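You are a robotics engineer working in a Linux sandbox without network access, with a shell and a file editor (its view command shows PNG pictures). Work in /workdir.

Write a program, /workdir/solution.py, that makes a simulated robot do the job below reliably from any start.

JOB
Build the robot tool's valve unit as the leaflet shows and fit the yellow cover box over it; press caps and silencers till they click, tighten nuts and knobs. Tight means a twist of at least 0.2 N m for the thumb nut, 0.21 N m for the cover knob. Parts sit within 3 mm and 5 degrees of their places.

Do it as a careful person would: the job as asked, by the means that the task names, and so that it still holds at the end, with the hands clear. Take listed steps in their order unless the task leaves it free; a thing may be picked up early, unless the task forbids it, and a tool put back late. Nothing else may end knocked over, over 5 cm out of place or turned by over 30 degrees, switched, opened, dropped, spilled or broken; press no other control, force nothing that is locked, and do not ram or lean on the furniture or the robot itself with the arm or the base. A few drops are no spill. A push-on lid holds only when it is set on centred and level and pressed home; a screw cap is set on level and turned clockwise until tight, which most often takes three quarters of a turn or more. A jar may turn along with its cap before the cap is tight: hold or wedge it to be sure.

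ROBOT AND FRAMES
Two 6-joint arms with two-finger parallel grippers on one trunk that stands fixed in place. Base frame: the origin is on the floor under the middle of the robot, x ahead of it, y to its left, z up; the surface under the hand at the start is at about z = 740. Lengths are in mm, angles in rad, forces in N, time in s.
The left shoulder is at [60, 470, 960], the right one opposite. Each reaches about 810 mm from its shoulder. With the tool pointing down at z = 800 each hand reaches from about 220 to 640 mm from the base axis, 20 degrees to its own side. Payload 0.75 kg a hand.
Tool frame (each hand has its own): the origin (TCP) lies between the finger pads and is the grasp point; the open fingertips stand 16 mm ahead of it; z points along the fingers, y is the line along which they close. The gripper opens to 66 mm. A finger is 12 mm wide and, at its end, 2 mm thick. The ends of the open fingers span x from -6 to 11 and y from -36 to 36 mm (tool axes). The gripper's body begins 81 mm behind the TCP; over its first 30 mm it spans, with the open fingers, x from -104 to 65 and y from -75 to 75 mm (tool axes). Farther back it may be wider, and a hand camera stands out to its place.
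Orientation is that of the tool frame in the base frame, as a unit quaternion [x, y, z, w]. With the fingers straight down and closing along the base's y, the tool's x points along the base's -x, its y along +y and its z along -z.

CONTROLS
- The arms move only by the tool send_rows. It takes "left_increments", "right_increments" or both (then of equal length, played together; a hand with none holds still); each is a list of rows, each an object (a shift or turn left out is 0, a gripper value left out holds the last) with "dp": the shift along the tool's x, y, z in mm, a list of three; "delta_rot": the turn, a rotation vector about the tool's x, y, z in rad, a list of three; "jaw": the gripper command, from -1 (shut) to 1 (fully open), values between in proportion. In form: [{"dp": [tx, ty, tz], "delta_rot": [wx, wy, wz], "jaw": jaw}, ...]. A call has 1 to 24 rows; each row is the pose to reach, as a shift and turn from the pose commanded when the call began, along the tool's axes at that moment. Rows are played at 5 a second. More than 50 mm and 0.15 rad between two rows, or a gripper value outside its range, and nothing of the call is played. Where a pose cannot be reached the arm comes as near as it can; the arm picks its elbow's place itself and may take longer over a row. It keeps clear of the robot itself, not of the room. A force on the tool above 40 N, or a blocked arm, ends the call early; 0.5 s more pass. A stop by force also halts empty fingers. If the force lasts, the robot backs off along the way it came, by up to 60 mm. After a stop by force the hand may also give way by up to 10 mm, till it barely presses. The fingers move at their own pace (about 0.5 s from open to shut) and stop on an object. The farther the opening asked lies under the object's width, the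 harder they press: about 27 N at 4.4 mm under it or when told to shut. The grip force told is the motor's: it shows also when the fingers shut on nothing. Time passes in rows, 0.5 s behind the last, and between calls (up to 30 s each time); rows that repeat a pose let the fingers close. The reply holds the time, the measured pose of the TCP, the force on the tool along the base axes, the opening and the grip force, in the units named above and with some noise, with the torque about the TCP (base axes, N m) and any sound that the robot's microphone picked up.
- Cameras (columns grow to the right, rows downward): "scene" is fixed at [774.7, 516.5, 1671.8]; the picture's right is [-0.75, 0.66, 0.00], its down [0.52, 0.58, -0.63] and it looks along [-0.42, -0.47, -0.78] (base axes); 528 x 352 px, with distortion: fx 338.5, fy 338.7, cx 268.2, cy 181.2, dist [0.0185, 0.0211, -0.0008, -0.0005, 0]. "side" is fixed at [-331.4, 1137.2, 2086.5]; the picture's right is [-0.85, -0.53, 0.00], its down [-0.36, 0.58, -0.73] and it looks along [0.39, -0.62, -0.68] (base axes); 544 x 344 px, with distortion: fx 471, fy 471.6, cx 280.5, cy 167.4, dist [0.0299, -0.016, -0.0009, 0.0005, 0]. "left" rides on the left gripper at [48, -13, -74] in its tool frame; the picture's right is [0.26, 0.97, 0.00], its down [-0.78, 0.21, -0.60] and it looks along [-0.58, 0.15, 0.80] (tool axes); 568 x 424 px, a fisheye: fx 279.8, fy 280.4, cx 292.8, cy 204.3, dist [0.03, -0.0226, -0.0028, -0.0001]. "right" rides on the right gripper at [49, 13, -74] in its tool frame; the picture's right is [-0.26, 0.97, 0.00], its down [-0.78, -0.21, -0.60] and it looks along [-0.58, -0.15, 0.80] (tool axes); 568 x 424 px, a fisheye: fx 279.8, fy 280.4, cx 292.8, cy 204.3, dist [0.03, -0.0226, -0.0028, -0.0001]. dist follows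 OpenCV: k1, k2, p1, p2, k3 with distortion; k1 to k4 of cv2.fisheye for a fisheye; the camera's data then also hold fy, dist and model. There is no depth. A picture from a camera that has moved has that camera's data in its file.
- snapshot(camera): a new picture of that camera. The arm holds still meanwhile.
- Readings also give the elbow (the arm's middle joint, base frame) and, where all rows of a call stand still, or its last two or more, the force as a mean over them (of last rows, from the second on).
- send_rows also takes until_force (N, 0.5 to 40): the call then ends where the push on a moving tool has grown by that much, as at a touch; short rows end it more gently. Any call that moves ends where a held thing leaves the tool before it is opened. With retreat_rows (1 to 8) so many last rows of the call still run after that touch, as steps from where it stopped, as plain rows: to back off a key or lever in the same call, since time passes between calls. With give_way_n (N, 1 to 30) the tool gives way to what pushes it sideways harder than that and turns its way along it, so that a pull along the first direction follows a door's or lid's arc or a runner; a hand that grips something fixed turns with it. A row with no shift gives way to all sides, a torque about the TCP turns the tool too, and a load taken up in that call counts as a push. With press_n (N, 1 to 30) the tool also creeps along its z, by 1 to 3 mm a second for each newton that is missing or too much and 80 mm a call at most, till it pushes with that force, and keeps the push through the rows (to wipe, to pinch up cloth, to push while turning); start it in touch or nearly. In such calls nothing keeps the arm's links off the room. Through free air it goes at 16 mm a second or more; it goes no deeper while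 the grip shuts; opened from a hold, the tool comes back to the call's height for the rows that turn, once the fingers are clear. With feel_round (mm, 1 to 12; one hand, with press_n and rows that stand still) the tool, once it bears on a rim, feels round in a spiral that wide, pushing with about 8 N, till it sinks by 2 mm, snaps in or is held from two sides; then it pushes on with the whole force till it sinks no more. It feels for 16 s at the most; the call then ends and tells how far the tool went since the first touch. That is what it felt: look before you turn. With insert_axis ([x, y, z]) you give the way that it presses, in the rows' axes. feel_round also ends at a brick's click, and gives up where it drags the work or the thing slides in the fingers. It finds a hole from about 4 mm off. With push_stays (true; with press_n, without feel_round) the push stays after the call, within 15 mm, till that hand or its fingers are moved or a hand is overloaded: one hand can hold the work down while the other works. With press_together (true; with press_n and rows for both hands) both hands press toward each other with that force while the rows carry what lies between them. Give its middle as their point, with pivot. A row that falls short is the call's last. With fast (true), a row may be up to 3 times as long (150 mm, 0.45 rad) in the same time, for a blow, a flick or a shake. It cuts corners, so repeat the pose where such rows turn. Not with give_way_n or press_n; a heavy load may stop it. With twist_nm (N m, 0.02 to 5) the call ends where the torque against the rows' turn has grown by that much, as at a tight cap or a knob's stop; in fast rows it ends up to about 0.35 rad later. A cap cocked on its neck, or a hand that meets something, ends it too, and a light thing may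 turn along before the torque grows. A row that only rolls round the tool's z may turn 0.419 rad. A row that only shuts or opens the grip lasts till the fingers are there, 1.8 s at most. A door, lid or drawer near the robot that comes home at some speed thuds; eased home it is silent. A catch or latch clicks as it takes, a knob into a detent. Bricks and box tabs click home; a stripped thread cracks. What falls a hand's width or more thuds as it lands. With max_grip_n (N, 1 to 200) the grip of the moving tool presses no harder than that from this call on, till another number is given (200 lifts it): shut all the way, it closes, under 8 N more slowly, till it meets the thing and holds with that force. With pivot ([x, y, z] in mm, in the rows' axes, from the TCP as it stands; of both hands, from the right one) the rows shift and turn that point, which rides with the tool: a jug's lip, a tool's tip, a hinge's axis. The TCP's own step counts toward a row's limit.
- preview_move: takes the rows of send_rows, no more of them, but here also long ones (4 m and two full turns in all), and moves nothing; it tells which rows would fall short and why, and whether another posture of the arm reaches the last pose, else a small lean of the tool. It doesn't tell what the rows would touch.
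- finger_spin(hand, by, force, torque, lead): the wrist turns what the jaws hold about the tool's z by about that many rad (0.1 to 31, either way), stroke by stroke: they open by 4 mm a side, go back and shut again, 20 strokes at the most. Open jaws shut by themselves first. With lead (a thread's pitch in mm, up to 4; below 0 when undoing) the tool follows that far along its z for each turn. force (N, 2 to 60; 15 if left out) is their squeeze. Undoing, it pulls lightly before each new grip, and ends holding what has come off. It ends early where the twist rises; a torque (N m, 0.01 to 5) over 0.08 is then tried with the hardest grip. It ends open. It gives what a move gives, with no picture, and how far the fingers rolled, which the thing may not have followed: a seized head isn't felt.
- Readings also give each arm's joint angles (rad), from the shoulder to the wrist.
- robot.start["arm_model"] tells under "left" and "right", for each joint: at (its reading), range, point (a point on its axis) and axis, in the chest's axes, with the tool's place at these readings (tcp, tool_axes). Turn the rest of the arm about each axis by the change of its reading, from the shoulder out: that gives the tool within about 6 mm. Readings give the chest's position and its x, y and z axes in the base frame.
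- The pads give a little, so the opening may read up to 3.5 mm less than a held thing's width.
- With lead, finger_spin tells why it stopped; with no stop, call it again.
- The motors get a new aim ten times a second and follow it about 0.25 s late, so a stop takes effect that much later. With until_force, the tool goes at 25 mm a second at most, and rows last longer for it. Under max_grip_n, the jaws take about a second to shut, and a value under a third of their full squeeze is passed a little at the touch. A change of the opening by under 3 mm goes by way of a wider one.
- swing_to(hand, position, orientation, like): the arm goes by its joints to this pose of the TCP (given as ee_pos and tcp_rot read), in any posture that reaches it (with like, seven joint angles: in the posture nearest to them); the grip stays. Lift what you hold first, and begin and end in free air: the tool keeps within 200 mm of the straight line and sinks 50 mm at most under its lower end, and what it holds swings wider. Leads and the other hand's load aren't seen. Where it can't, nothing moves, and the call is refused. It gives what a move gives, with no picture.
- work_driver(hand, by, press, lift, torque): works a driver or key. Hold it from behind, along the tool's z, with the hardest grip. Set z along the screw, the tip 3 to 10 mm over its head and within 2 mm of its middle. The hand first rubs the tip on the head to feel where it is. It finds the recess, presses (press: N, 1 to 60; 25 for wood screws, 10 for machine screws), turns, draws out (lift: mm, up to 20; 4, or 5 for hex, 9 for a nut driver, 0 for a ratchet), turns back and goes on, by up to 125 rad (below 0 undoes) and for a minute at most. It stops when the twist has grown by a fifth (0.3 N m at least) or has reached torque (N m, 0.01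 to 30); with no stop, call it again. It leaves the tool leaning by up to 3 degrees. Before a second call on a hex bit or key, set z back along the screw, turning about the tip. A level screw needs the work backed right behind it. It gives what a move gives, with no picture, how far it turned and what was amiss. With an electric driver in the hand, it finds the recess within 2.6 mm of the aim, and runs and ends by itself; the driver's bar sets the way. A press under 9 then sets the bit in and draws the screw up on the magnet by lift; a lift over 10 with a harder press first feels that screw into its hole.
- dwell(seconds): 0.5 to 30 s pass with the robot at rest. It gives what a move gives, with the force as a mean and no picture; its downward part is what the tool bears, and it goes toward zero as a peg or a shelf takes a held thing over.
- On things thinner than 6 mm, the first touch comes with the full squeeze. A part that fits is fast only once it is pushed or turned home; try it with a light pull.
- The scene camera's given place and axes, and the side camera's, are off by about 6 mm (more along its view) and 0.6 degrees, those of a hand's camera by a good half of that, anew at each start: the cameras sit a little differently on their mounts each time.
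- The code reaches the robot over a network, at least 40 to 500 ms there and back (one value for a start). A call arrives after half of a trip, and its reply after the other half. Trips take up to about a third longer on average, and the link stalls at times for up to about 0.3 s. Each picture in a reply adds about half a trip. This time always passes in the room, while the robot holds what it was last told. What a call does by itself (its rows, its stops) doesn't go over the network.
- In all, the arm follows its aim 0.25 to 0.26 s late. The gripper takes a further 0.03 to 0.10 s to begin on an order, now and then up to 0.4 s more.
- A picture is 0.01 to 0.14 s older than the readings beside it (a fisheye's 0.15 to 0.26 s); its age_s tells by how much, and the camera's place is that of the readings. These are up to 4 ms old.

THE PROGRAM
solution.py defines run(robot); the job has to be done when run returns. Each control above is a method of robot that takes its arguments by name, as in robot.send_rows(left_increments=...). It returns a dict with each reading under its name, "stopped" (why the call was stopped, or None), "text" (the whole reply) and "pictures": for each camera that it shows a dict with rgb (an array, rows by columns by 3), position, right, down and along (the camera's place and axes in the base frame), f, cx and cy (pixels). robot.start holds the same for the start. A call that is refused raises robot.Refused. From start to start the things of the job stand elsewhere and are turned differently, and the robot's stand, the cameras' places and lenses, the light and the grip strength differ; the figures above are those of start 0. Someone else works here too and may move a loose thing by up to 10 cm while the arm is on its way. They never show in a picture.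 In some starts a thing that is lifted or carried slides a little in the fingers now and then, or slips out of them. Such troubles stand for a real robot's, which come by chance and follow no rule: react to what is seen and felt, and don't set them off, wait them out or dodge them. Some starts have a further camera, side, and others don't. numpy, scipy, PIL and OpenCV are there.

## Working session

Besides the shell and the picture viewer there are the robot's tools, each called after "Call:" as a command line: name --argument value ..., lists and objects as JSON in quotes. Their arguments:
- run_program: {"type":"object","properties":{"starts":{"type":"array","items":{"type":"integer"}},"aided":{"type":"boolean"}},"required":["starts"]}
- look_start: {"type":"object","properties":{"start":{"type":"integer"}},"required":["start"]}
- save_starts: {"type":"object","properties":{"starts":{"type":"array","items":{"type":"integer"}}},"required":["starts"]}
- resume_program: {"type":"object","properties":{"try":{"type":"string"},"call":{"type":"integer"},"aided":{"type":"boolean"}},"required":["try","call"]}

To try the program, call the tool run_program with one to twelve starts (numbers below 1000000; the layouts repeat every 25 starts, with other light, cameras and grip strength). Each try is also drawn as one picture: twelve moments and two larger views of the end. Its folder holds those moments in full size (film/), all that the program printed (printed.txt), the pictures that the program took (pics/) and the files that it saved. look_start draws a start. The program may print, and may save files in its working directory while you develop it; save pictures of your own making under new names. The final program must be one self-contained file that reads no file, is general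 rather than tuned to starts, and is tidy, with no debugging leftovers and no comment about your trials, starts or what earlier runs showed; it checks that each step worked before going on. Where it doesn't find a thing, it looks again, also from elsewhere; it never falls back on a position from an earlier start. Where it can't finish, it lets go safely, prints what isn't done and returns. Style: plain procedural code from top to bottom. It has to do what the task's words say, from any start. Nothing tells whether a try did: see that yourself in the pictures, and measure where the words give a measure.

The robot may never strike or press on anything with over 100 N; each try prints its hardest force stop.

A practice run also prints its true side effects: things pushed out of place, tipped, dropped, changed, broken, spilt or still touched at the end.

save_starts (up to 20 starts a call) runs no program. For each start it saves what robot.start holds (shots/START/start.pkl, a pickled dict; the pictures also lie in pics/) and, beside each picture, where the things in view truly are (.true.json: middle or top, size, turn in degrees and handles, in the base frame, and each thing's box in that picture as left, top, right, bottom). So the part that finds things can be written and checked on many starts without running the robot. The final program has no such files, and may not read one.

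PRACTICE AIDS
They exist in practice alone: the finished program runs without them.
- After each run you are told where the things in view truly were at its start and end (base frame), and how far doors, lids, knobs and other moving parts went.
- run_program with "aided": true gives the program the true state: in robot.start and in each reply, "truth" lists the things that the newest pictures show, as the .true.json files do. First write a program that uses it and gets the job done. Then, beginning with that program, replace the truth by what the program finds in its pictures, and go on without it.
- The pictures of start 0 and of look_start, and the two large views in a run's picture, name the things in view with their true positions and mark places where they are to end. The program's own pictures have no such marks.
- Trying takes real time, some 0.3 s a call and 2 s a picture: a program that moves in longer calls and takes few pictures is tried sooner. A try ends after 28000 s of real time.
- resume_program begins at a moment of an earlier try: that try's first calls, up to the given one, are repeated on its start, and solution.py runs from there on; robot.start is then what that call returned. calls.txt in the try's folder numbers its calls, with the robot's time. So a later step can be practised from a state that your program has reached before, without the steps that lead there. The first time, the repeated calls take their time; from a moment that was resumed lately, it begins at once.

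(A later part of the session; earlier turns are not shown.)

```bash
cd /workdir && cat src/i_handle.py src/j_run.py src/z_dev.py
```

```text
# ------------------------------------------------------------------ seeing from close by

def fit_part(job, view, part, prior, reach, frame):
    around = [own_fingers(job, view)] + scene_of(job, part)
    found = fit_roughly(view, part["kind"]["model"], frame, around, part["kind"]["middle"], prior, reach)
    say("   fit", part["kind"]["name"], "%.2f" % found["share"], found["count"], gaps(inverse(prior["frame"]) @ found["pose"] @ inverse(frame) @ prior["frame"]) / UNITS, np.sqrt(np.diag(found["doubt"])) / UNITS)  # DEV
    trace_fit(view, part["kind"]["model"], found["pose"], around)  # DEV
    return found


def sight_part(job, view, part):
    """Measures a loose part anew; returns whether it is there."""
    kind = part["kind"]
    turning = len(kind["turns"]) < 24 or part["pose"][2, 2] < 0.9
    found = fit_part(job, view, part, standing_leeway(kind, part["pose"], 6, 1.2, 6 * DEG if turning else 0.001), 24, part["pose"])
    expect(job, view, scene_of(job, part))
    backing = support([view], kind["model"], found["pose"])
    say("   support %.2f" % (backing["total"] / (backing["area"] + 1)), backing["area"])  # DEV
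    if found["share"] < 0.35 or backing["total"] < 0.3 * backing["area"]:
        return False
    part["pose"] = found["pose"]
    return True


def sight_held(job, view, arm):
    """Measures how a part sits in the hand, in a picture of either hand's camera."""
    part, own = arm["held"], view["hand"] == arm["hand"]
    tool = own_fingers(job, view)[1] if own else tool_of(arm)
    prior = leeway(tool @ pose(PAD), (1.0, 0.7, 1.2) if own else 3, np.array([1.2, 3, 1.2]) * DEG)
    found = fit_part(job, view, part, prior, 12, tool @ part["as_taken"])
    if found["share"] < 0.6 or found["strayed"] > 4:
        prior = leeway(tool @ pose(PAD), (5, 1.0, 5) if own else 6, np.array([2, 12, 2]) * DEG)
        slid = fit_part(job, view, part, prior, 36, tool @ part["as_taken"])
        if slid["share"] > found["share"] + 0.05:
            found, part["as_taken"] = slid, inverse(tool) @ slid["pose"]
    if found["share"] > 0.4:
        part["in_hand"] = inverse(tool) @ found["pose"]
    part["pose"] = tool @ part["in_hand"]


def fixture_shift(job, view):
    """By what this very picture shows the fixture to be off."""
    around = [own_fingers(job, view)] + scene_of(job)[1:]
    prior = leeway(pose(view["pose"][:3, 3]), 2.5, 0.3 * DEG)
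    found = fit_roughly(view, FIXTURE, job["fixture"], around, (0, 0, DECK), prior, 12)
    say("   fixture", "%.2f" % found["share"], found["count"], gaps(inverse(prior["frame"]) @ found["pose"] @ inverse(job["fixture"]) @ prior["frame"]) / UNITS, np.sqrt(np.diag(found["doubt"])) / UNITS)  # DEV
    trace_fit(view, FIXTURE, found["pose"], around)  # DEV
    return found["pose"] @ inverse(job["fixture"]) if found["share"] > 0.45 and found["count"] > 60 else np.eye(4)


def sits_right(job, view, part):
    """Whether a part that was let go is in its place; where it is not, notes its pose."""
    shift = fixture_shift(job, view)
    seat = shift @ part["pose"]
    prior = leeway(pose(carry(seat, part["kind"]["middle"])), 4, 5 * DEG)
    found = fit_part(job, view, part, prior, 24, seat)
    off = gaps(inverse(prior["frame"]) @ found["pose"] @ inverse(seat) @ prior["frame"])
    sure = np.maximum(abs(off) - np.sqrt(np.diag(found["doubt"])), 0)
    if found["share"] > 0.45 and length(sure[:3]) < 2.5 and length(sure[3:5] if part["kind"]["round"] else sure[3:]) < 4 * DEG:
        return True
    part["pose"] = inverse(shift) @ found["pose"]
    return False


def search(job, arm, part):
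    say("   LOST", part["kind"]["name"])  # DEV
    job["parts"] = [each for each in job["parts"] if each is not part]
    views = []
    for yaw in (0, -0.6, 0.6):
        goal = aimed_at(arm, part["pose"][:3, 3], 330, bearing(arm, part["pose"][:3, 3]) + yaw, 0)
        if travel(job, arm, within_reach(arm, goal), OPEN):
            views.append(look(job, arm))
    for view in views:
        expect(job, view, scene_of(job))
    find_parts(job, views, (part["kind"],))


# ------------------------------------------------------------------ taking a part

def come_down(job, arm, goal, height, tolerance, opening=None):
    """Down to a height above a pose, again and again till it is right above it."""
    end = shifted(goal, Z * height)
    for _ in range(5):
        top = shifted(end, Z * max((tool_of(arm) - end)[2, 3], 4))
        play(job, arm, straight(tool_of(arm), top, 10) + [top] * 2 + straight(top, end, 10), opening)
        if length((tool_of(arm) - end)[:2, 3]) < tolerance and abs((tool_of(arm) - end)[2, 3]) < 2:
            break


def lower(job, arm, goal, pace, push):
    """Straight down from right above the goal, to end there with a push; returns the reply."""
    path = straight(shifted(goal, Z * (tool_of(arm) - goal)[2, 3]), goal, pace)
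    return play(job, arm, path + [goal] * 2, push=[0] * len(path) + [push] * 2)


def rise(job, arm, height):
    goal = within_reach(arm, shifted(tool_of(arm), Z * height), 0.01)
    play(job, arm, straight(tool_of(arm), goal, 12))


def let_go(job, arm, opening, height):
    arm["held"] = None
    set_fingers(job, arm, opening)
    rise(job, arm, height)


def viewpoint(arm, kind, frame, tool):
    """The pose above a grip from which the camera sees the whole part."""
    behind = carry(inverse(tool) @ frame, kind["corners"])[:, 0].max()
    hover = shifted(tool, Z * rise_for(kind, frame, tool))
    return within_reach(arm, shifted(hover, (unit(tool[:3, 0] * (1, 1, 0)) + Z) * max(behind - 45, 0)), 0.02)


def pick(job, move):
    """Takes a part; returns whether the hand holds it."""
    arm, part = move["arm"], move["part"]
    kind, planned = part["kind"], part["pose"]
    if not travel(job, arm, viewpoint(arm, kind, planned, planned @ move["grip"]), OPEN):
        return False
    if not sight_part(job, look(job, arm), part):
        search(job, arm, part)
        return False
    change = gaps(inverse(planned) @ part["pose"])
    if length(change[:3]) > 9 or length(change[3:]) > 12 * DEG:
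        return False
    tool = part["pose"] @ move["grip"]
    come_down(job, arm, tool, rise_for(kind, part["pose"], tool) - 14, 1.6, move["opening"])
    play(job, arm, straight(shifted(tool, Z * (tool_of(arm) - tool)[2, 3]), tool, 7))
    if length((tool_of(arm) - tool)[:3, 3]) > 1.8:
        play(job, arm, [tool], push=0)
    off = gaps(pose(-PAD) @ inverse(tool_of(arm)) @ tool @ pose(PAD))
    set_fingers(job, arm, 0)
    if not -4.5 < arm["width"] - move["width"] < 3:
        let_go(job, arm, move["opening"], 45)
        return False
    in_hand = pose(PAD + off[:3] * (1, 0, 1), Y * off[4]) @ pose(-PAD) @ inverse(move["grip"])
    arm["held"] = part
    part.update(in_hand=in_hand, as_taken=in_hand, width=arm["width"])
    rise(job, arm, 30)
    return True


# ------------------------------------------------------------------ fitting a part

TWIST = 0.3  # N m
PROBES = ((0, 0), (0, 0), (1.2, 1.2), (-1.2, -1.2), (1.2, -1.2), (-1.2, 1.2))


def height_over(arm, seat):
    return (tool_of(arm) @ arm["held"]["in_hand"] - seat)[2, 3]


def aim_at_seat(job, move, eye):
    """Looks at the held part and the fixture; returns the seat as that picture shows it."""
    view = look(job, eye)
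    sight_held(job, view, move["arm"])
    return fixture_shift(job, view) @ move["seat"]


def rub_in(job, arm, seat, goal, radii):
    """Rubs the held part round on what it has stuck on, in a widening spiral, for it to drop in; returns the reply."""
    centre = shifted(goal, Z * ((tool_of(arm) - goal)[2, 3] - 2))
    path = [shifted(turned(centre, Z * 0.4 * DEG * radius * np.sin(1.5 * k), seat[:3, 3]), radius * np.array([np.cos(0.6 * k), np.sin(0.6 * k), 0]))
            for k, radius in enumerate(np.linspace(*radii, 21))]
    return play(job, arm, path + [centre] * 2, push=3)


def push_in(job, arm, seat, goal):
    """Lowers the held part from right above its seat all the way; returns whether it got there, or clicked if it should."""
    kind = arm["held"]["kind"]
    stage = (kind["entry"] - 6) * (kind["entry"] > 12)
    heard = lower(job, arm, shifted(goal, Z * stage), 3, 4)["text"]
    say("   left", (tool_of(arm) - goal)[:3, 3])  # DEV
    for radii in ((1, 3), (3, 5)):
        if "snap" not in heard and kind["entry"] + 4 > height_over(arm, seat) > kind["entry"] - 3:
            heard += rub_in(job, arm, seat, goal, radii)["text"]
            say("   left", (tool_of(arm) - goal)[:3, 3])  # DEV
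    if 2 < height_over(arm, seat) < kind["entry"] - 2.5 and "snap" not in heard:
        heard += lower(job, arm, goal, 5, 4)["text"]
        say("   left", (tool_of(arm) - goal)[:3, 3])  # DEV
    if kind["fixing"] == "set":
        return height_over(arm, seat) < 3
    for force in (12, 22):
        if "snap" not in heard and height_over(arm, seat) < kind["entry"] - 2.5:
            heard += play(job, arm, [goal] * 3, push=force)["text"]
            say("   left", (tool_of(arm) - goal)[:3, 3])  # DEV
    play(job, arm, [tool_of(arm)], push=0)
    return "snap" in heard


def seat_part(job, move):
    """Brings the held part into its seat, aiming anew where it sticks; returns whether it went in."""
    arm, part = move["arm"], move["part"]
    kind = part["kind"]
    for probe in PROBES:
        above = shifted(move["seat"] @ inverse(part["in_hand"]), Z * (kind["entry"] + 11))
        if play(job, arm, straight(tool_of(arm), above, 8))["short"]:
            return False
        seat = aim_at_seat(job, move, arm)
        goal = shifted(seat @ inverse(part["in_hand"]), (*probe, 0))
        if slack(arm, np.array([goal, shifted(goal, Z * kind["entry"])])).min() < 0:
            return False
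        come_down(job, arm, goal, kind["entry"] + 2.5, 1.0)
        if start_thread(job, move, seat, goal) if kind["fixing"] == "screw" else push_in(job, arm, seat, goal):
            return True
    return False


# ------------------------------------------------------------------ screwing

def is_fast(job, arm):
    """Whether what the fingers hold withstands a light pull: the force grows, and the hand hardly rises."""
    start = tool_of(arm)
    pull = -play(job, arm, [shifted(start, Z * 3)] * 3, push=-9)[arm["hand"] + "_contact_force"][2]
    say("   pulled up by %.1f" % (tool_of(arm) - start)[2, 3], "with %.0f" % pull)  # DEV
    return pull - (tool_of(arm) - start)[2, 3] > 6


def stroke(job, arm, start, axis, angle):
    """Turns the hand clockwise about a screw's axis; returns how far it got and whether the twist stopped it."""
    angles = np.linspace(0, angle, int(angle / 0.12) + 2)
    path = [turned(start, -Z * each, axis) for each in angles]
    twisted = "torque grew" in play(job, arm, path[1:], push=3, twist_nm=TWIST)["text"]
    return angles[np.argmin([length(turn_of(inverse(step) @ tool_of(arm))) for step in path])], twisted


def turn_back(job, arm, start, axis, angle):
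    angles = np.linspace(angle, 0, int(angle / 0.36) + 2)
    play(job, arm, [shifted(turned(start, -Z * each, axis), Z * 4) for each in angles], fast=True)


def start_thread(job, move, seat, goal):
    """Sets the held part on its post and gives it a first turn; returns whether it has taken the thread."""
    arm, part, axis = move["arm"], move["part"], seat[:3, 3]
    lower(job, arm, shifted(goal, Z * (part["kind"]["entry"] - 3)), 3, 4)
    say("   left", (tool_of(arm) - goal)[:3, 3])  # DEV
    height = height_over(arm, seat)
    start = shifted(seat @ inverse(part["in_hand"]), Z * height)
    angle, _ = stroke(job, arm, start, axis, move["stroke"])
    if not is_fast(job, arm):
        turn_back(job, arm, shifted(start, Z * 4), axis, angle)
        return False
    part.update(move=dict(move, seat=seat), top=min(height, part["kind"]["entry"]), angle=angle,
                sunk=part["kind"]["thread"][1] * angle / (2 * np.pi), tight=False)
    arm["held"] = None
    play(job, arm, [tool_of(arm)], push=0)
    return True


def screw_down(job, part, limit):
    """Screws a started part on by strokes, till it has sunk as far as the limit or the twist has twice stopped the hand."""
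    move, (depth, pitch) = part["move"], part["kind"]["thread"]
    arm, axis, stops, missed = move["arm"], move["seat"][:3, 3], 0, 0
    while stops < 2 and missed < 3 and part["sunk"] < limit - 0.05:
        start = shifted(move["seat"] @ move["grip"], Z * (part["top"] - min(part["sunk"], depth) - 1.5 * missed))
        set_fingers(job, arm, move["release"])
        turn_back(job, arm, start, axis, part["angle"])
        come_down(job, arm, start, 0, 1.5)
        set_fingers(job, arm, 0)
        if abs(arm["width"] - part["width"]) > 3.5:
            part["angle"], missed = 0, missed + 1
            continue
        part["angle"], twisted = stroke(job, arm, start, axis, min(move["stroke"], (limit - part["sunk"]) / pitch * 2 * np.pi))
        part["sunk"] += max(pitch * part["angle"] / (2 * np.pi), 0.04)
        stops += twisted and part["sunk"] > 0.8 * depth
        say("   stroke %.2f" % part["angle"], twisted, "sunk %.1f" % part["sunk"], "height %.1f" % (tool_of(arm) - move["seat"] @ move["grip"])[2, 3])  # DEV
    part["tight"] = stops == 2 or stops == 1 and part["sunk"] > depth + 1


def tighten(job, part):
    """Goes back to a part that sits on its thread and tightens it; returns whether it is tight."""
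    move = part["move"]
    if travel(job, move["arm"], shifted(move["seat"] @ move["grip"], Z * 35), move["release"]):
        come_down(job, move["arm"], move["seat"] @ move["grip"], 18, 2)
        part["angle"] = 0
        screw_down(job, part, max(part["sunk"], part["kind"]["thread"][0]) + 1.5)
        let_go(job, move["arm"], move["release"], 35)
    return part["tight"]


# ------------------------------------------------------------------ the cover

def watch(job, arm):
    """Brings the free hand's camera to where it sees the fixture under the cover; returns whether it got there."""
    eye, middle = job[other_hand(arm["hand"])], carry(job["fixture"], (12, 0, 70))
    goals = np.array([aimed_at(eye, middle, distance, bearing(eye, middle) + yaw * DEG, tilt * DEG, 0.35)
                      for yaw in (0, 15, -15, 30, -30, 50, -50) for tilt in (45, 35, 55) for distance in (340, 380, 300, 430)])
    goals = goals[slack(eye, goals) > 0.08]
    goals = goals[hand_room(eye, heights_for(job, eye), goals, OPEN) == MARGINS[-1]]
    return any(travel(job, eye, goal, OPEN) for goal in goals[:4])


def seat_cover(job, move):
    """Lowers the cover over the unit as the other hand's camera shows them; returns whether it got there."""
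    arm, part = move["arm"], move["part"]
    sight_held(job, look(job, arm), arm)
    eye = job[other_hand(arm["hand"])] if watch(job, arm) else arm
    for probe in PROBES:
        for _ in range(5):
            seat = aim_at_seat(job, move, eye)
            miss = (carry(part["pose"], COVER["corners"]) - carry(seat, COVER["corners"]))[:, :2]
            say("   miss %.1f" % abs(miss).max(), "height %.1f" % height_over(arm, seat))  # DEV
            goal = shifted(seat @ inverse(part["in_hand"]), (*probe, 0))
            settled = height_over(arm, seat) < 30 and abs(miss).max() < 2.5
            come_down(job, arm, goal, 21, 0.7)
            if settled:
                break
        lower(job, arm, goal, 3, 5)
        seat = aim_at_seat(job, move, eye)
        say("   height %.1f" % height_over(arm, seat))  # DEV
        if height_over(arm, seat) < 3:
            return True
        rise(job, arm, 26 - height_over(arm, seat))
    return False


def put(job, move):
    """Sets the held part down where the move ends; returns whether the hand is rid of it."""
    arm, part = move["arm"], move["part"]
    kind, goal = part["kind"], move["seat"] @ inverse(part["in_hand"])
    if not travel(job, arm, shifted(goal, Z * (kind["approach"] if move["final"] else 26))):
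        return False
    if move["final"]:
        part["placed"] = seat_cover(job, move) if kind is COVER else seat_part(job, move)
        if not part["placed"]:
            rise(job, arm, kind["approach"] - height_over(arm, move["seat"]))
            return False
        if kind["fixing"] == "screw":
            alone = kind is NUT and sum(each["kind"] is NUT and each["placed"] for each in job["parts"]) == 1
            screw_down(job, part, kind["thread"][0] + (-0.7 if alone else 1.8))  # one tight nut alone would lever the bar up
    else:
        sight_held(job, look(job, arm), arm)
        goal = move["seat"] @ inverse(part["in_hand"])
        come_down(job, arm, goal, 5, 3)
        lower(job, arm, goal, 3, 4)
    part["pose"] = move["seat"]
    let_go(job, arm, move["release"], rise_for(kind, part["pose"], goal))
    if move["final"] and kind["fixing"] == "set":
        eye = job[other_hand(arm["hand"])]
        part["placed"] = sits_right(job, look(job, arm if eye["parked"] else eye), part)
    return True


def make_move(job, move, seat):
    """Takes a part and sets it down; where it does not go in, it is set aside, and where it slips, it is looked for."""
    arm, part = move["arm"], move["part"]
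    trace_move(move)  # DEV
    try:
        if pick(job, move) and not put(job, move):
            aside = plan_move(job, part, seat, aside=True)
            trace_move(aside)  # DEV
            if not (np.isfinite(aside["cost"]) and put(job, aside)):
                put(job, dict(move, seat=move["origin"], final=False))
    except Slipped:
        say("   SLIPPED")  # DEV
        part["pose"], arm["held"] = tool_of(arm) @ part["in_hand"], None
        part["pose"][2, 3] = TABLE_Z
        search(job, arm, part)


def install(job, kind, seat):
    """Brings a part of a kind to a seat, by way of the table where it needs a new grip; returns whether it is fitted."""
    for _ in range(8):
        move = best_move(job, kind, seat)
        if move is None:
            return False
        make_move(job, move, seat)
        if move["part"]["placed"]:
            return True
    return False

# ------------------------------------------------------------------ the job

def explore(robot):
    """Calibrates the arms and finds everything on the table."""
    job = dict(robot=robot, parts=[], **{hand: new_arm(robot.start, hand) for hand in HANDS})
    job["fixture_guess"] = guess_fixture(robot.start["pictures"].values())
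    job["fixture"] = pose((*job["fixture_guess"][:2], TABLE_Z))
    job["others"] = [(ROBOT_BASE, np.eye(4)), (UNEXPLORED, job["fixture"])]
    views = []
    for hand in HANDS:
        views += calibration_tour(job, job[hand]) + survey_tour(job, job[hand])
    find_fittings(job, placed_anew(job, views))
    for kinds in FAMILIES:
        find_parts(job, views, kinds)
    trace_parts(job)  # DEV
    return job


def assemble(job):
    for kind in STEPS:
        for move, seat in clearing_moves(job, kind):
            if np.isfinite(move["cost"]):
                make_move(job, move, seat)
        for seat in kind["seats"][sum(part["kind"] is kind and part["placed"] for part in job["parts"]):]:
            checkpoint(job)  # DEV
            if not install(job, kind, seat):
                print("Not done: the", kind["name"], "and all that follows it.")
                return
        for part in job["parts"]:
            if part["kind"] is kind and kind["fixing"] == "screw" and not (part["tight"] or tighten(job, part)):
                print("Not done: a", kind["name"], "is not tight.")


def run(robot):
    job = explore(robot)
    assemble(job)
    for hand in HANDS:
        travel(job, job[hand], PARKED[hand], OPEN)
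import os,pickle,time,sys
_log=None; UNITS=np.array([1,1,1,DEG,DEG,DEG]); _t0=time.time()
def say(*a):
    global _log
    if _log is None: _log=open('trace.txt','w'); np.set_printoptions(precision=2,suppress=True,linewidth=200)
    print(*a,file=_log,flush=True)
def extra(r):
    keys=('time_s','left_','right_','chest','left joints','right joints','stops so far')
    return ' | '.join(l for l in r['text'].split('\n') if l.strip() and not l.startswith(keys) and l!=r['stopped'])
def trace_call(job,arm,reply,options,rows):
    job['calls']=job.get('calls',0)+1; h=arm['hand']; T=tool_of(arm); goal=arm.get('goal',T)
    names=[sys._getframe(k).f_code.co_name for k in (4,3,2)]
    say('  #%d t=%.0f %s'%(job['calls'],reply['time_s'],h[0]),'%2d'%rows,'/'.join(n for n in names if n not in('play','go'))[-24:],T[:3,3].round(1),'off',(T[:3,3]-goal[:3,3]).round(1),'%.1f deg'%(length(turn_of(inverse(goal)@T))/DEG),'F',np.round(reply[h+'_contact_force']),'Tz',reply[h+'_wrist_torque'][2],'w',reply[h+'_width'],'g',reply[h+'_finger_force'],options or '',reply['stopped'] or '',extra(reply))
    job.setdefault('log',[]).append((job['calls'],h,arm['joints'],arm['command'],joints_for(arm,goal),arm.get('side'),reply[h+'_contact_force'],reply[h+'_wrist_torque']))
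def trace_picture(job,arm,picture,view):
    job['calls']=job.get('calls',0)+1; n=job['npic']=job.get('npic',-1)+1; view['n']=n
    os.makedirs('v',exist_ok=True)
    pickle.dump(dict(picture=picture,joints=view['joints'],hand=arm['hand'],width=arm['width'],pose=view['pose'],job=strip(job,('sights','log'))),open('v/%03d.pkl'%n,'wb'))
    say('  #%d picture %d %s'%(job['calls'],n,arm['hand']))
MODELS=dict(ROBOT_BASE=ROBOT_BASE,RACK=RACK,LEAFLET=LEAFLET,BAR_REST=BAR_REST,UNEXPLORED=UNEXPLORED)
def strip(x,drop=()):
    if isinstance(x,dict): return {k:(v['name'] if k=='kind' else [([n for n in MODELS if MODELS[n] is m][0],f) for m,f in v] if k=='others' else strip(v,drop)) for k,v in x.items() if k not in('robot','model','edges','view','views','tries','move')+drop}
    if isinstance(x,list): return [strip(v,drop) for v in x]
    return x
def unstrip(j,robot=None):
    j['robot']=robot; j['others']=[(MODELS[n],f) for n,f in j['others']]
    for p in j['parts']: p['kind']=[k for k in STEPS if k['name']==p['kind']][0]
    for h in HANDS:
        if j[h]['held']: j[h]['held']=[p for p in j['parts'] if np.allclose(p['pose'],j[h]['held']['pose'])][0]
    return j
def checkpoint(job):
    os.makedirs('c',exist_ok=True); pickle.dump(strip(job),open('c/%d.pkl'%job['calls'],'wb'))
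    say('CHECKPOINT',job['calls'],'cpu %.0f real %.0f'%(time.process_time(),time.time()-_t0))
def trace_move(m):
    p=m['part']; g=m['grip']
    say('== plan',p['kind']['name'],m['arm']['hand'],'cost %.1f'%m['cost'],'final' if m['final'] else 'REGRIP','w',m['width'],'tilt %.0f>%.0f'%tuple(angle_between((F@g)[:3,2],-Z)/DEG for F in(p['pose'],m['seat'])),p['pose'][:3,3].round(),m['seat'][:3,3].round(),m['opening'],m['release'],'stroke %.0f'%(m['stroke']/DEG))
def trace_parts(job):
    say('fixture',job['fixture'][:2,3],turn_of(job['fixture'])[2]/DEG)
    U=np.r_[[DEG]*6,1,1,1,[DEG]*3,1,1,1,DEG,DEG]
    for h in HANDS: say(h,job[h]['errors']/U)
    for p in job['parts']: say('part %-15s'%p['kind']['name'],carry(p['pose'],p['kind']['middle']).round(1),'yaw %.0f'%(np.arctan2(p['pose'][1,0],p['pose'][0,0])/DEG),'LYING' if p['pose'][2,2]<.9 else '','mean %.2f area %.0f'%(p['total']/p['area'],p['area']),p['rivals'])
    say('parts',len(job['parts']))
def trace_fit(view,model,frame,around):
    if 'n' not in view: return
    if 'im' not in view: view['im']=view['rgb'].copy()
    e=outline(view,model,frame,around,3.0)
    for u in np.round(project(view,carry(frame,e['points']))).astype(int): view['im'][u[1],u[0]]=(255,0,255)
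    cv2.imwrite('v/%03d.png'%view['n'],view['im'][:,:,::-1])
TRUE_NAMES={'air valve':VALVE,'exhaust silencer':SILENCER,'blanking block':BLOCK,'clamp bar':BAR,'thumb nut':NUT,'solenoid coil':COIL,'coil cap':CAP,'yellow cover':COVER,'cover knob':KNOB}
def truth_parts(th):
    out=[]
    for t in th:
        k=TRUE_NAMES[t['name']]; F=pose((*t['centre'][:2],740),Z*(t['yaw']+90)*DEG)
        out.append(dict(kind=k,pose=F@(k['rests'][0] if t['tilt']<30 else k['rests'][-1]),placed=False,truth=t))
    return out
def resume(robot,run,call):
    job=unstrip(pickle.load(open('/workdir/runs/%s/c/%d.pkl'%(run,call),'rb')),robot); job['log']=[]
    for h in HANDS:
        if int(run[:3])<18: job[h]['unsure']=20
    return job
```

```bash
cd /workdir && cat src/b_solids.py src/c_colours.py src/d_vision.py; cat dev/dry.py
```

```text
# ------------------------------------------------------------------ models of the things

TABLE, BLACK, METAL, MIRROR, WHITE, RED, ORANGE, BRASS, GREEN, YELLOW, NAVY, BLUE, HOLE, OTHER = range(14)


def solid(corners, paint, edged=True, creased=True, mark=False):
    """A convex solid with points along its edges. A mark is only painted on, as a hole is."""
    corners = np.asarray(corners, float)
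    hull = ConvexHull(corners)
    _, first, face = np.unique(np.round(hull.equations, 3) + 0.0, axis=0, return_index=True, return_inverse=True)
    planes, face = hull.equations[first], face.ravel()
    samples = []
    for one, others in enumerate(hull.neighbors):
        for opposite, other in enumerate(others):
            if face[one] < face[other]:
                a, b = np.delete(hull.simplices[one], opposite)
                count = max(1, round(length(corners[a] - corners[b]) / 2.5))
                samples += [(a, b, face[one], face[other], (k + 0.5) / count) for k in range(count)]
    samples = np.array(samples)
    ends, faces, share = samples[:, :2].astype(int), samples[:, 2:4].astype(int), samples[:, 4:]
    way = corners[ends[:, 1]] - corners[ends[:, 0]]
    middle = (corners.min(0) + corners.max(0)) / 2
    return dict(corners=corners, planes=planes, paint=paint, edged=edged, mark=mark, middle=middle,
                radius=np.linalg.norm(corners - middle, axis=1).max(), faces=faces,
                ends=ends, share=share,  # DEV
                points=corners[ends[:, 0]] + share * way, ways=unit(way),
                sharp=creased & ((planes[faces[:, 0], :3] * planes[faces[:, 1], :3]).sum(1) < 0.55))


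def box(xs, ys, zs, paint, **more):
    return solid(list(itertools.product(xs, ys, zs)), paint, **more)


def rounded(xs, ys, zs, radius, paint):
    """A box with rounded upright and upper edges."""
    ways = unit(np.array([way for way in itertools.product((0, 1), repeat=3) if any(way)]))
    corners = [np.array([x, y, zs[1]]) + np.sign([x, y, 1]) * radius * (ways - 1) for x in xs for y in ys]
    corners = np.concatenate(corners)
    return solid(np.concatenate([corners, corners * (1, 1, 0) + (0, 0, zs[0])]), paint)


def lathe(profile, paint, at=(0, 0, 0), turn=(0, 0, 0), sides=20, **more):
    """A round solid from (radius, height) pairs."""
    angles = np.arange(sides) * 2 * np.pi / sides
    grow = 2 / (1 + np.cos(np.pi / sides))
    rings = [(grow * r * np.cos(a), grow * r * np.sin(a), z) for r, z in profile for a in angles]
    return solid(carry(pose(at, turn), rings), paint, **more)


def hole(radius, at, paint=HOLE, turn=(0, 0, 0)):
    return lathe([(radius, -0.02), (radius, 0.02)], paint, at, turn, sides=12, mark=True)


def skin(model, spacing):
    """Points spread over the faces of a model, with their normals, paints and areas."""
    rows = []
    for piece in model:
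        hull = ConvexHull(piece["corners"])
        a, b, c = np.moveaxis(piece["corners"][hull.simplices], 1, 0)
        areas = np.cumsum(np.linalg.norm(np.cross(b - a, c - a), axis=1) / 2)
        count = max(6, int(areas[-1] / spacing ** 2))
        steps = (np.arange(count) + 0.5) / count * areas[-1]
        face = np.searchsorted(areas, steps)
        out = np.sqrt((areas[face] - steps) / np.diff(areas, prepend=0)[face])[:, None]
        across = (np.arange(count) * 0.618034 % 1)[:, None]
        points = a[face] + out * ((1 - across) * b[face] + across * c[face] - a[face])
        normals = hull.equations[face, :3]
        probes = points + 0.05 * normals
        bare = np.ones(count, bool)
        for other in model:
            bare &= (probes @ other["planes"][:, :3].T + other["planes"][:, 3]).max(1) > 0.4 * (other["mark"] and not piece["mark"])
        rows.append(np.c_[points, normals, np.full((count, 2), (piece["paint"], areas[-1] / count))][bare])
    rows = np.concatenate(rows)
    return dict(points=rows[:, :3], normals=rows[:, 3:6], paints=rows[:, 6].astype(int), areas=rows[:, 7])

# The paints' colours relative to the table's: paint, weight, middle and spread of (brightness, redness, blueness).
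COLOURS = [
    (TABLE, 0.85, (0.06, 0.02, 0.03), (0.14, 0.14, 0.17)),
    (TABLE, 0.15, (-0.35, 0.10, 0.10), (0.25, 0.20, 0.25)),
    (BLACK, 0.40, (-1.29, 0.42, 0.33), (0.32, 0.38, 0.52)),
    (BLACK, 0.28, (-0.62, 1.03, 0.63), (0.21, 0.17, 0.27)),
    (BLACK, 0.27, (-0.85, 0.65, 1.01), (0.23, 0.19, 0.26)),
    (BLACK, 0.05, (-0.80, 1.50, -2.0), (0.35, 0.30, 0.70)),
    (METAL, 1.00, (0.31, 1.10, 0.69), (0.26, 0.24, 0.30)),
    (MIRROR, 0.26, (-0.40, -0.38, 2.28), (0.22, 0.65, 0.38)),
    (MIRROR, 0.37, (-0.17, 0.06, 0.11), (0.16, 0.30, 0.27)),
    (MIRROR, 0.37, (-0.14, 0.75, 0.81), (0.28, 0.28, 0.68)),
    (WHITE, 1.00, (0.52, 1.00, 0.60), (0.18, 0.38, 0.38)),
    (RED, 0.43, (-0.12, 3.59, -2.06), (0.22, 0.18, 0.32)),
    (RED, 0.57, (-0.19, 3.54, -0.31), (0.36, 0.26, 0.42)),
    (ORANGE, 1.00, (-0.38, 2.73, -2.37), (0.33, 0.16, 0.19)),
    (BRASS, 0.74, (-0.22, 2.40, -2.87), (0.38, 0.22, 0.15)),
    (BRASS, 0.26, (-0.14, 1.45, -2.40), (0.71, 0.59, 0.36)),
    (BRASS, 0.05, (0.45, 0.80, -1.50), (0.20, 0.30, 0.90)),
    (GREEN, 1.00, (-0.41, -2.86, -2.51), (0.36, 0.20, 0.20)),
    (YELLOW, 1.00, (0.08, 2.04, -3.38), (0.24, 0.18, 0.15)),
    (NAVY, 1.00, (-0.33, -1.36, 3.46), (0.24, 0.62, 0.22)),
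    (BLUE, 1.00, (-0.14, -2.49, 3.07), (0.30, 0.18, 0.16)),
    (HOLE, 0.50, (-2.00, 0.27, 0.19), (0.80, 0.40, 0.50)),
    (HOLE, 0.50, (-1.41, -2.03, 3.17), (0.28, 0.30, 0.20)),
]
COLOUR_LOW, COLOUR_STEP, COLOUR_CELLS = np.float32([-2.4, -3.4, -3.8]), np.float32([0.14, 0.15, 0.15]), (24, 51, 52)

# ------------------------------------------------------------------ pictures

def project(view, points):
    """Pixels of points in the base frame."""
    local = (points - view["pose"][:3, 3]) @ view["pose"][:3, :3]
    k = view["dist"]
    off = np.hypot(local[..., 0], local[..., 1]) + 1e-9
    angle = np.arctan2(off, local[..., 2])
    if view["model"] == "fisheye":
        square = np.minimum(angle, 1.3) ** 2
        bent = angle * (1 + square * (k[0] + square * (k[1] + square * (k[2] + square * k[3]))))
    else:
        flat = np.tan(np.minimum(angle, 1.2))
        bent = flat * (1 + flat ** 2 * (k[0] + flat ** 2 * k[1]))
    return local[..., :2] * (bent / off)[..., None] * view["focal"] + view["centre"]


def rays(view, pixels):
    """Unit directions in the base frame through pixels of a hand camera."""
    flat = (pixels - view["centre"]) / view["focal"]
    k = view["dist"]
    bent = np.hypot(flat[..., 0], flat[..., 1]) + 1e-9
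    angle = bent
    for _ in range(4):
        square = np.minimum(angle, 1.3) ** 2
        angle = bent / (1 + square * (k[0] + square * (k[1] + square * (k[2] + square * k[3]))))
    local = np.concatenate([flat * (np.sin(angle) / bent)[..., None], np.cos(angle)[..., None]], -1)
    return local @ view["pose"][:3, :3].T


def on_table(view, ways):
    """Whether rays from the camera end on the table."""
    eye = view["pose"][:3, 3]
    ends = eye + ways * ((TABLE_Z - eye[2]) / np.minimum(ways[..., 2], -1e-3))[..., None]
    return ((ends[..., :2] > view["span"][0]) & (ends[..., :2] < view["span"][1])).all(-1)


def in_picture(view, pixels, margin=3):
    rows, columns = view["rgb"].shape[:2]
    return ((pixels > margin).all(-1) & (pixels < (columns - 1 - margin, rows - 1 - margin)).all(-1)
            & (np.linalg.norm(pixels - view["centre"], axis=-1) < 1.03 * view["focal"][0] - margin))


def colour_table():
    """The chance of each paint in every cell of a grid over brightness, redness and blueness."""
    grid = COLOUR_LOW + COLOUR_STEP * np.indices(COLOUR_CELLS).reshape(3, -1).T
    density = np.full((len(grid), OTHER + 1), 1e-5, np.float32)
    density[:, OTHER] = 0.004
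    for paint, weight, middle, spread in COLOURS:
        density[:, paint] += weight / np.prod(spread) * (1 + (((grid - middle) / spread) ** 2).sum(1) / 5) ** -4 / 14
    return density / density.sum(1, keepdims=True)


CHANCE = colour_table()
LIKENESS = np.sqrt(CHANCE / CHANCE.max(1, keepdims=True))
LIKENESS[:, OTHER] = 0.7
PASSES_FOR = np.eye(OTHER + 1, dtype=np.float32)
PASSES_FOR[[WHITE, METAL, TABLE, METAL, WHITE, BLACK], [METAL, WHITE, MIRROR, MIRROR, MIRROR, MIRROR]] = 1, 1, 0.6, 0.6, 0.4, 0.1
ODDS = np.log(CHANCE @ PASSES_FOR + 0.04)
ODDS[:, OTHER] = -0.5


def colour_features(rgb, table_colour):
    """Brightness, redness and blueness, all relative to the table's colour."""
    red, green, blue = np.moveaxis(rgb / np.float32(table_colour), -1, 0)
    mean = (red + green + blue) / 3
    return np.stack([np.log(mean + 0.05)] + [np.arcsinh(20 * (tint - green) / (mean + 0.3)) for tint in (red, blue)], -1)


def lens(picture, frame):
    return dict(pose=frame, model=picture["model"], dist=picture["dist"],
                focal=np.array([picture["f"], picture["fy"]]), centre=np.array([picture["cx"], picture["cy"]]))


def make_view(picture, frame, span, former_table):
    """A picture with its lens, its pose, and the colour cell of every pixel."""
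    smooth = cv2.GaussianBlur(picture["rgb"].astype(np.float32), (0, 0), 0.6)
    view = dict(lens(picture, frame), rgb=np.uint8(smooth + 0.5), span=span)
    pixels = np.mgrid[0:smooth.shape[1]:5, 0:smooth.shape[0]:5].reshape(2, -1).T
    colours = smooth[pixels[:, 1], pixels[:, 0]] + 1
    tint = colours[:, [0, 2]] / colours[:, 1:2]
    usable = on_table(view, rays(view, pixels)) & (colours[:, 1] > 62) & (colours[:, 1] < 245)
    if former_table is None:
        usable &= (abs(tint - (0.95, 0.92)) < 0.25).all(1)
        former_table = np.median(colours[usable], 0)
    usable &= (abs(tint - former_table[[0, 2]] / former_table[1]) < 0.035).all(1)
    view["table"] = np.median(colours[usable], 0) if usable.sum() > 200 else former_table
    cell = np.round((colour_features(smooth, view["table"]) - COLOUR_LOW) / COLOUR_STEP).astype(int)
    view["cell"] = np.ravel_multi_index(np.moveaxis(cell, -1, 0), COLOUR_CELLS, mode="clip").astype(np.uint16)
    return view


def cells_at(view, pixels):
    return view["cell"][tuple(np.clip(pixels[..., 1 - k] + 0.5, 0, view["cell"].shape[k] - 1).astype(int) for k in (0, 1))]


def trace(view, scene, way):
    """What rays from the camera meet of a scene, a list of (model, pose): depth, paint and index in the scene."""
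    eye = view["pose"][:3, 3]
    depth = np.full(len(way), np.inf)
    paint = np.where(on_table(view, way), TABLE, OTHER)
    owner = np.full(len(way), -1)
    for index, (model, frame) in enumerate(scene):
        own_way, own_eye = way @ frame[:3, :3], (eye - frame[:3, 3]) @ frame[:3, :3]
        for piece in model:
            to_middle = piece["middle"] - own_eye
            clear = to_middle @ to_middle - piece["radius"] ** 2
            near = np.nonzero(own_way @ to_middle > (np.sqrt(clear) if clear > 0 else -np.inf))[0]
            if len(near):
                slope = own_way[near] @ piece["planes"][:, :3].T + 1e-12
                reach = -(piece["planes"][:, :3] @ own_eye + piece["planes"][:, 3]) / slope
                entries = np.where(slope < 0, reach, -np.inf)
                enter = entries.max(1)
                hit = (enter < np.where(slope > 0, reach, np.inf).min(1)) & (enter > 0) & (enter < depth[near])
                depth[near[hit]], paint[near[hit]], owner[near[hit]] = enter[hit], piece["paint"], index
                if piece["paint"] == METAL:
                    upright = piece["planes"][entries[hit].argmax(1), :3] @ frame[2, :3] < 0.6
                    paint[near[hit][upright]] = MIRROR
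    return depth, paint, owner


def outline(view, model, frame, around, spacing=3.0):
    """The model's edges that the picture should show, with the paints on their two sides."""
    eye = view["pose"][:3, 3]
    own_eye = (eye - frame[:3, 3]) @ frame[:3, :3]
    points, ways = [np.zeros((0, 3))], [np.zeros((0, 3))]
    tags = [np.zeros((0, 2), int)]  # DEV
    for piece in model:
        if piece["edged"]:
            front = (piece["planes"][:, :3] @ own_eye + piece["planes"][:, 3] > 0)[piece["faces"]]
            shown = (front[:, 0] != front[:, 1]) | (front.all(1) & piece["sharp"])
            points.append(piece["points"][shown])
            ways.append(piece["ways"][shown])
            tags.append(np.c_[np.full(shown.sum(), [id(p) for p in model].index(id(piece))), np.nonzero(shown)[0]])  # DEV
    points, ways = np.concatenate(points), np.concatenate(ways)
    pixels = project(view, carry(frame, points))
    along = project(view, carry(frame, points + 0.2 * ways)) - pixels
    normals = unit(along)[:, ::-1] * (1, -1)
    steep = np.linalg.norm(along, axis=1) * np.linalg.norm(points - own_eye, axis=1) < 0.04 * view["focal"][0]
    keep = np.nonzero(in_picture(view, pixels) & ~steep)[0]
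    keep = keep[np.unique(np.floor(pixels[keep] / spacing) @ (1, 1000), return_index=True)[1]]
    points, pixels, normals = points[keep], pixels[keep], normals[keep]
    sides = np.concatenate([pixels - 1.3 * normals, pixels + 1.3 * normals])
    depth, paint, owner = (each.reshape(2, -1) for each in trace(view, [(model, frame)] + around, rays(view, sides)))
    distance = np.linalg.norm(points - own_eye, axis=1)
    seen = (depth.min(0) > 0.975 * distance - 1) & ((owner == 0) & (depth < 1.025 * distance + 1)).any(0)
    crease = (paint[0] == paint[1]) & (abs(np.minimum(depth[0], 1e4) - np.minimum(depth[1], 1e4)) < 0.05 * distance)
    seen &= ~crease | (paint[0] != BLACK)
    return dict(points=points[seen], normals=normals[seen], paints=paint.T[seen], crease=crease[seen],
                tags=np.concatenate(tags)[keep][seen],  # DEV
                )


def match_edges(view, edges, frame, reach):
    """For each edge point the likeliest step in the picture along its normal, and how clear that is."""
    pixels = project(view, carry(frame, edges["points"]))
    offsets = np.arange(-reach - 2.5, reach + 2.6, 0.5)
    line = pixels[:, None] + offsets[:, None] * edges["normals"][:, None]
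    beside = edges["normals"][:, None, ::-1] * (1, -1)
    rgb = view["rgb"].astype(np.float32)
    profile = sum(cv2.remap(rgb, (line + k * beside).astype(np.float32), None, cv2.INTER_LINEAR) for k in (-1, 0, 1)) / 3
    step = np.linalg.norm(profile[:, 2:] - profile[:, :-2], axis=2)[:, 3:-3]
    cells = cells_at(view, line)
    before = LIKENESS[cells[:, :-8], edges["paints"][:, :1]]
    after = LIKENESS[cells[:, 8:], edges["paints"][:, 1:]]
    contrast = step / (profile[:, 4:-4].mean(2) + 40)
    merit = (contrast / (contrast + 0.08) * (0.15 + before) * (0.15 + after))[:, 1:-1]
    peak = (step[:, 1:-1] >= step[:, :-2]) & (step[:, 1:-1] > step[:, 2:]) & (contrast[:, 1:-1] > 0.02)
    best = np.argmax(merit * peak * np.exp(-0.7 * (offsets[5:-5] / reach) ** 2), 1)
    each = np.arange(len(best))
    low, top, high = (step[each, best + k] for k in range(3))
    offset = offsets[5:-5][best] + 0.25 * np.clip((high - low) / np.maximum(2 * top - low - high, 1e-6), -1, 1)
    return pixels + offset[:, None] * edges["normals"], np.minimum((merit * peak)[each, best] / 0.5, 1)


def leeway(frame, shift, turn):
    """How far a fit may stray: along and about the axes of a frame."""
    return dict(frame=frame, spread=np.concatenate([np.broadcast_to(shift, 3), np.broadcast_to(turn, 3)]))


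def fit(view, model, frame, around, prior, reaches=(7, 3.5, 2), expected=None):
    """Moves a model's pose till its edges lie on those of the picture.

    Returns the pose, the share of the edges that were found, their number, and the pose's uncertainty.
    """
    axes, spread = prior["frame"], prior["spread"]
    base = inverse(axes) @ (frame if expected is None else expected)
    start = inverse(axes) @ frame @ inverse(base)
    state = np.concatenate([start[:3, 3], turn_of(start)])
    nudges = np.diag([0.05] * 3 + [5e-4] * 3)
    result = dict(pose=frame, share=0.0, count=0, doubt=np.diag(spread ** 2))
    for reach in reaches:
        edges = outline(view, model, frame, around)
        if len(edges["points"]) < 6:
            return dict(result, share=0.0, count=0)
        target, clear = match_edges(view, edges, frame, reach)
        trust = clear * np.where(edges["crease"], 0.4, 1.0)
        for scale in np.geomspace(reach / 2, max(reach / 6, 0.5), 4):
            frames = np.array([axes @ pose(s[:3], s[3:]) @ base for s in np.vstack([state, state + nudges])])
            points = edges["points"] @ frames[:, :3, :3].transpose(0, 2, 1) + frames[:, None, :3, 3]
            miss = ((project(view, points) - target) * edges["normals"]).sum(-1)
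            slope = (miss[1:] - miss[0]) / np.diag(nudges)[:, None]
            weight = trust / (1 + (miss[0] / scale) ** 2) ** 2 / (2.5 * scale) ** 2
            normal = (slope * weight) @ slope.T + np.diag(spread ** -2.0)
            state = state - np.linalg.solve(normal, slope @ (weight * miss[0]) + state / spread ** 2)
        frame = axes @ pose(state[:3], state[3:]) @ base
        found = np.minimum(2 * clear, 1) * (abs(miss[0]) < 1.2)
        worth = np.where(edges["crease"], 0.3, 1.0)
        result = dict(pose=frame, share=float(found @ worth / worth.sum()), count=int(found.sum()),
                      doubt=np.linalg.inv(normal), strayed=length(state / spread))
        result.update(edges=edges, target=target, weight=weight, miss=miss[0], clear=clear)  # DEV
    return result


def best_shift(view, model, frame, around, reach):
    """The shift in the picture, up to reach pixels, at which the model's edges meet the right paints."""
    edges = outline(view, model, frame, around, spacing=4.0)
    use = np.nonzero(edges["paints"][:, 0] != edges["paints"][:, 1])[0]
    use = use[::1 + len(use) // 300]
    if len(use) < 6:
        return np.zeros(2), 0.0
    pixels, normals = project(view, carry(frame, edges["points"][use])), edges["normals"][use]
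    best, score = np.zeros(2), 0.0
    for step, span in ((3, reach), (1, 3)):
        shifts = best + np.mgrid[-span:span + 1:step, -span:span + 1:step].reshape(2, -1).T
        gap = normals * (1 + 0.6 * step)
        scores = (LIKENESS[cells_at(view, pixels - gap + shifts[:, None]), edges["paints"][use, 0]]
                  * LIKENESS[cells_at(view, pixels + gap + shifts[:, None]), edges["paints"][use, 1]]).mean(1)
        scores *= 1 - 0.1 * (shifts ** 2).sum(1) / reach ** 2
        best, score = shifts[np.argmax(scores)], float(scores.max())
    return best, score

import sys,os,pickle,time,numpy as np
sys.path.insert(0,'/workdir'); os.chdir('/workdir/tmp')
import solution as S
from solution import *
ONLY=os.environ.get('ONLY'); out=[]
def play(job,arm,path,opening=None,push=None,**o):
    s=S.slack(arm,np.array(path)).min()
    if s<-0.02: out.append('OOR%.2f:%s'%(s,sys._getframe(1).f_code.co_name))
    j=S.joints_for(arm,np.array(path))
    if arm['held'] and arm['held']['kind'] is COVER:
        t=max(angle_between((p@arm['held']['in_hand'])[:3,2],Z) for p in path)/DEG
        if t>8: out.append('swing%.0f'%t)
        job['elbow']=min(job.get('elbow',9),j[:,2].min())
    arm['joints']=arm['command']=np.clip(j[-1],JOINT_LOW,JOINT_HIGH)
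    if opening is not None: arm['opening']=arm['width']=opening
    return dict(short=False,stopped=None,text='snap')
def set_fingers(job,arm,o): arm['opening']=o; arm['width']=o or job['mv']['width']
def sight_held(job,view,arm): arm['held']['pose']=tool_of(arm)@arm['held']['in_hand']
def trace_move(m):
    m['arm']['_']=0; JOB['mv']=m; p=m['part']; g=m['grip']
    out.append('| %s%s %s%.0f>%.0f%s(%.1f)'%(p['kind']['name'][-4:],'L' if p['pose'][2,2]<.9 else '',m['arm']['hand'][0],angle_between((p['pose']@g)[:3,2],-Z)/DEG,angle_between((m['seat']@g)[:3,2],-Z)/DEG,('s%.0f'%(m['stroke']/DEG) if m['stroke'] else '') if m['final'] else '@%d,%d'%tuple(m['seat'][:2,3]),m['cost']))
def say(*a):
    if 'no route' in str(a[0]): out.append('NOROUTE:'+sys._getframe(2).f_code.co_name)
def screw_down(job,part,limit): part['tight']=True
for k,v in dict(play=play,set_fingers=set_fingers,sight_held=sight_held,trace_move=trace_move,say=say,screw_down=screw_down,look=lambda *a:None,sight_part=lambda *a:True,fixture_shift=lambda *a:np.eye(4),sits_right=lambda *a:True,start_thread=lambda *a:True,push_in=lambda *a:True,checkpoint=lambda j:0).items(): setattr(S,k,v)
def load(s):
    global JOB
    JOB=job=unstrip(pickle.load(open(f'found_{s}.pkl','rb')))
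    for h in HANDS: job[h].update(parked=True,joints=joints_for(job[h],PARKED[h]),held=None,width=66,opening=66)
    return job
if __name__=='__main__':
  for s in map(int,sys.argv[1:]):
    job=load(s); t0=time.time(); out.clear()
    for k in STEPS:
        if ONLY and not any(o in k['name'] for o in ONLY.split(',')):
            for p,seat in zip([p for p in job['parts'] if p['kind'] is k],k['seats']):
                if STEPS.index(k)<max(i for i,q in enumerate(STEPS) if any(o in q['name'] for o in ONLY.split(','))): p.update(pose=job['fixture']@seat,placed=True)
            continue
        if not ONLY or k is COVER:
            for m,seat in S.clearing_moves(job,k):
                if np.isfinite(m['cost']): S.make_move(job,m,seat)
                else: out.append('NOASIDE')
        for seat in k['seats']:
            if not S.install(job,k,seat): out.append('FAILED '+k['name'])
    txt=' '.join(out).split('| ')
    if not ONLY: txt=[t for t in txt if any(c in t for c in('@','NO','OOR','FAIL','swing')) or t and float(t.split('(')[1].split(')')[0])>5]
    print(s,job['fixture'][:2,3].round(),'| '.join(txt),'elbow %.2f'%job.get('elbow',0),'%.0fs'%(time.time()-t0),flush=True)
```

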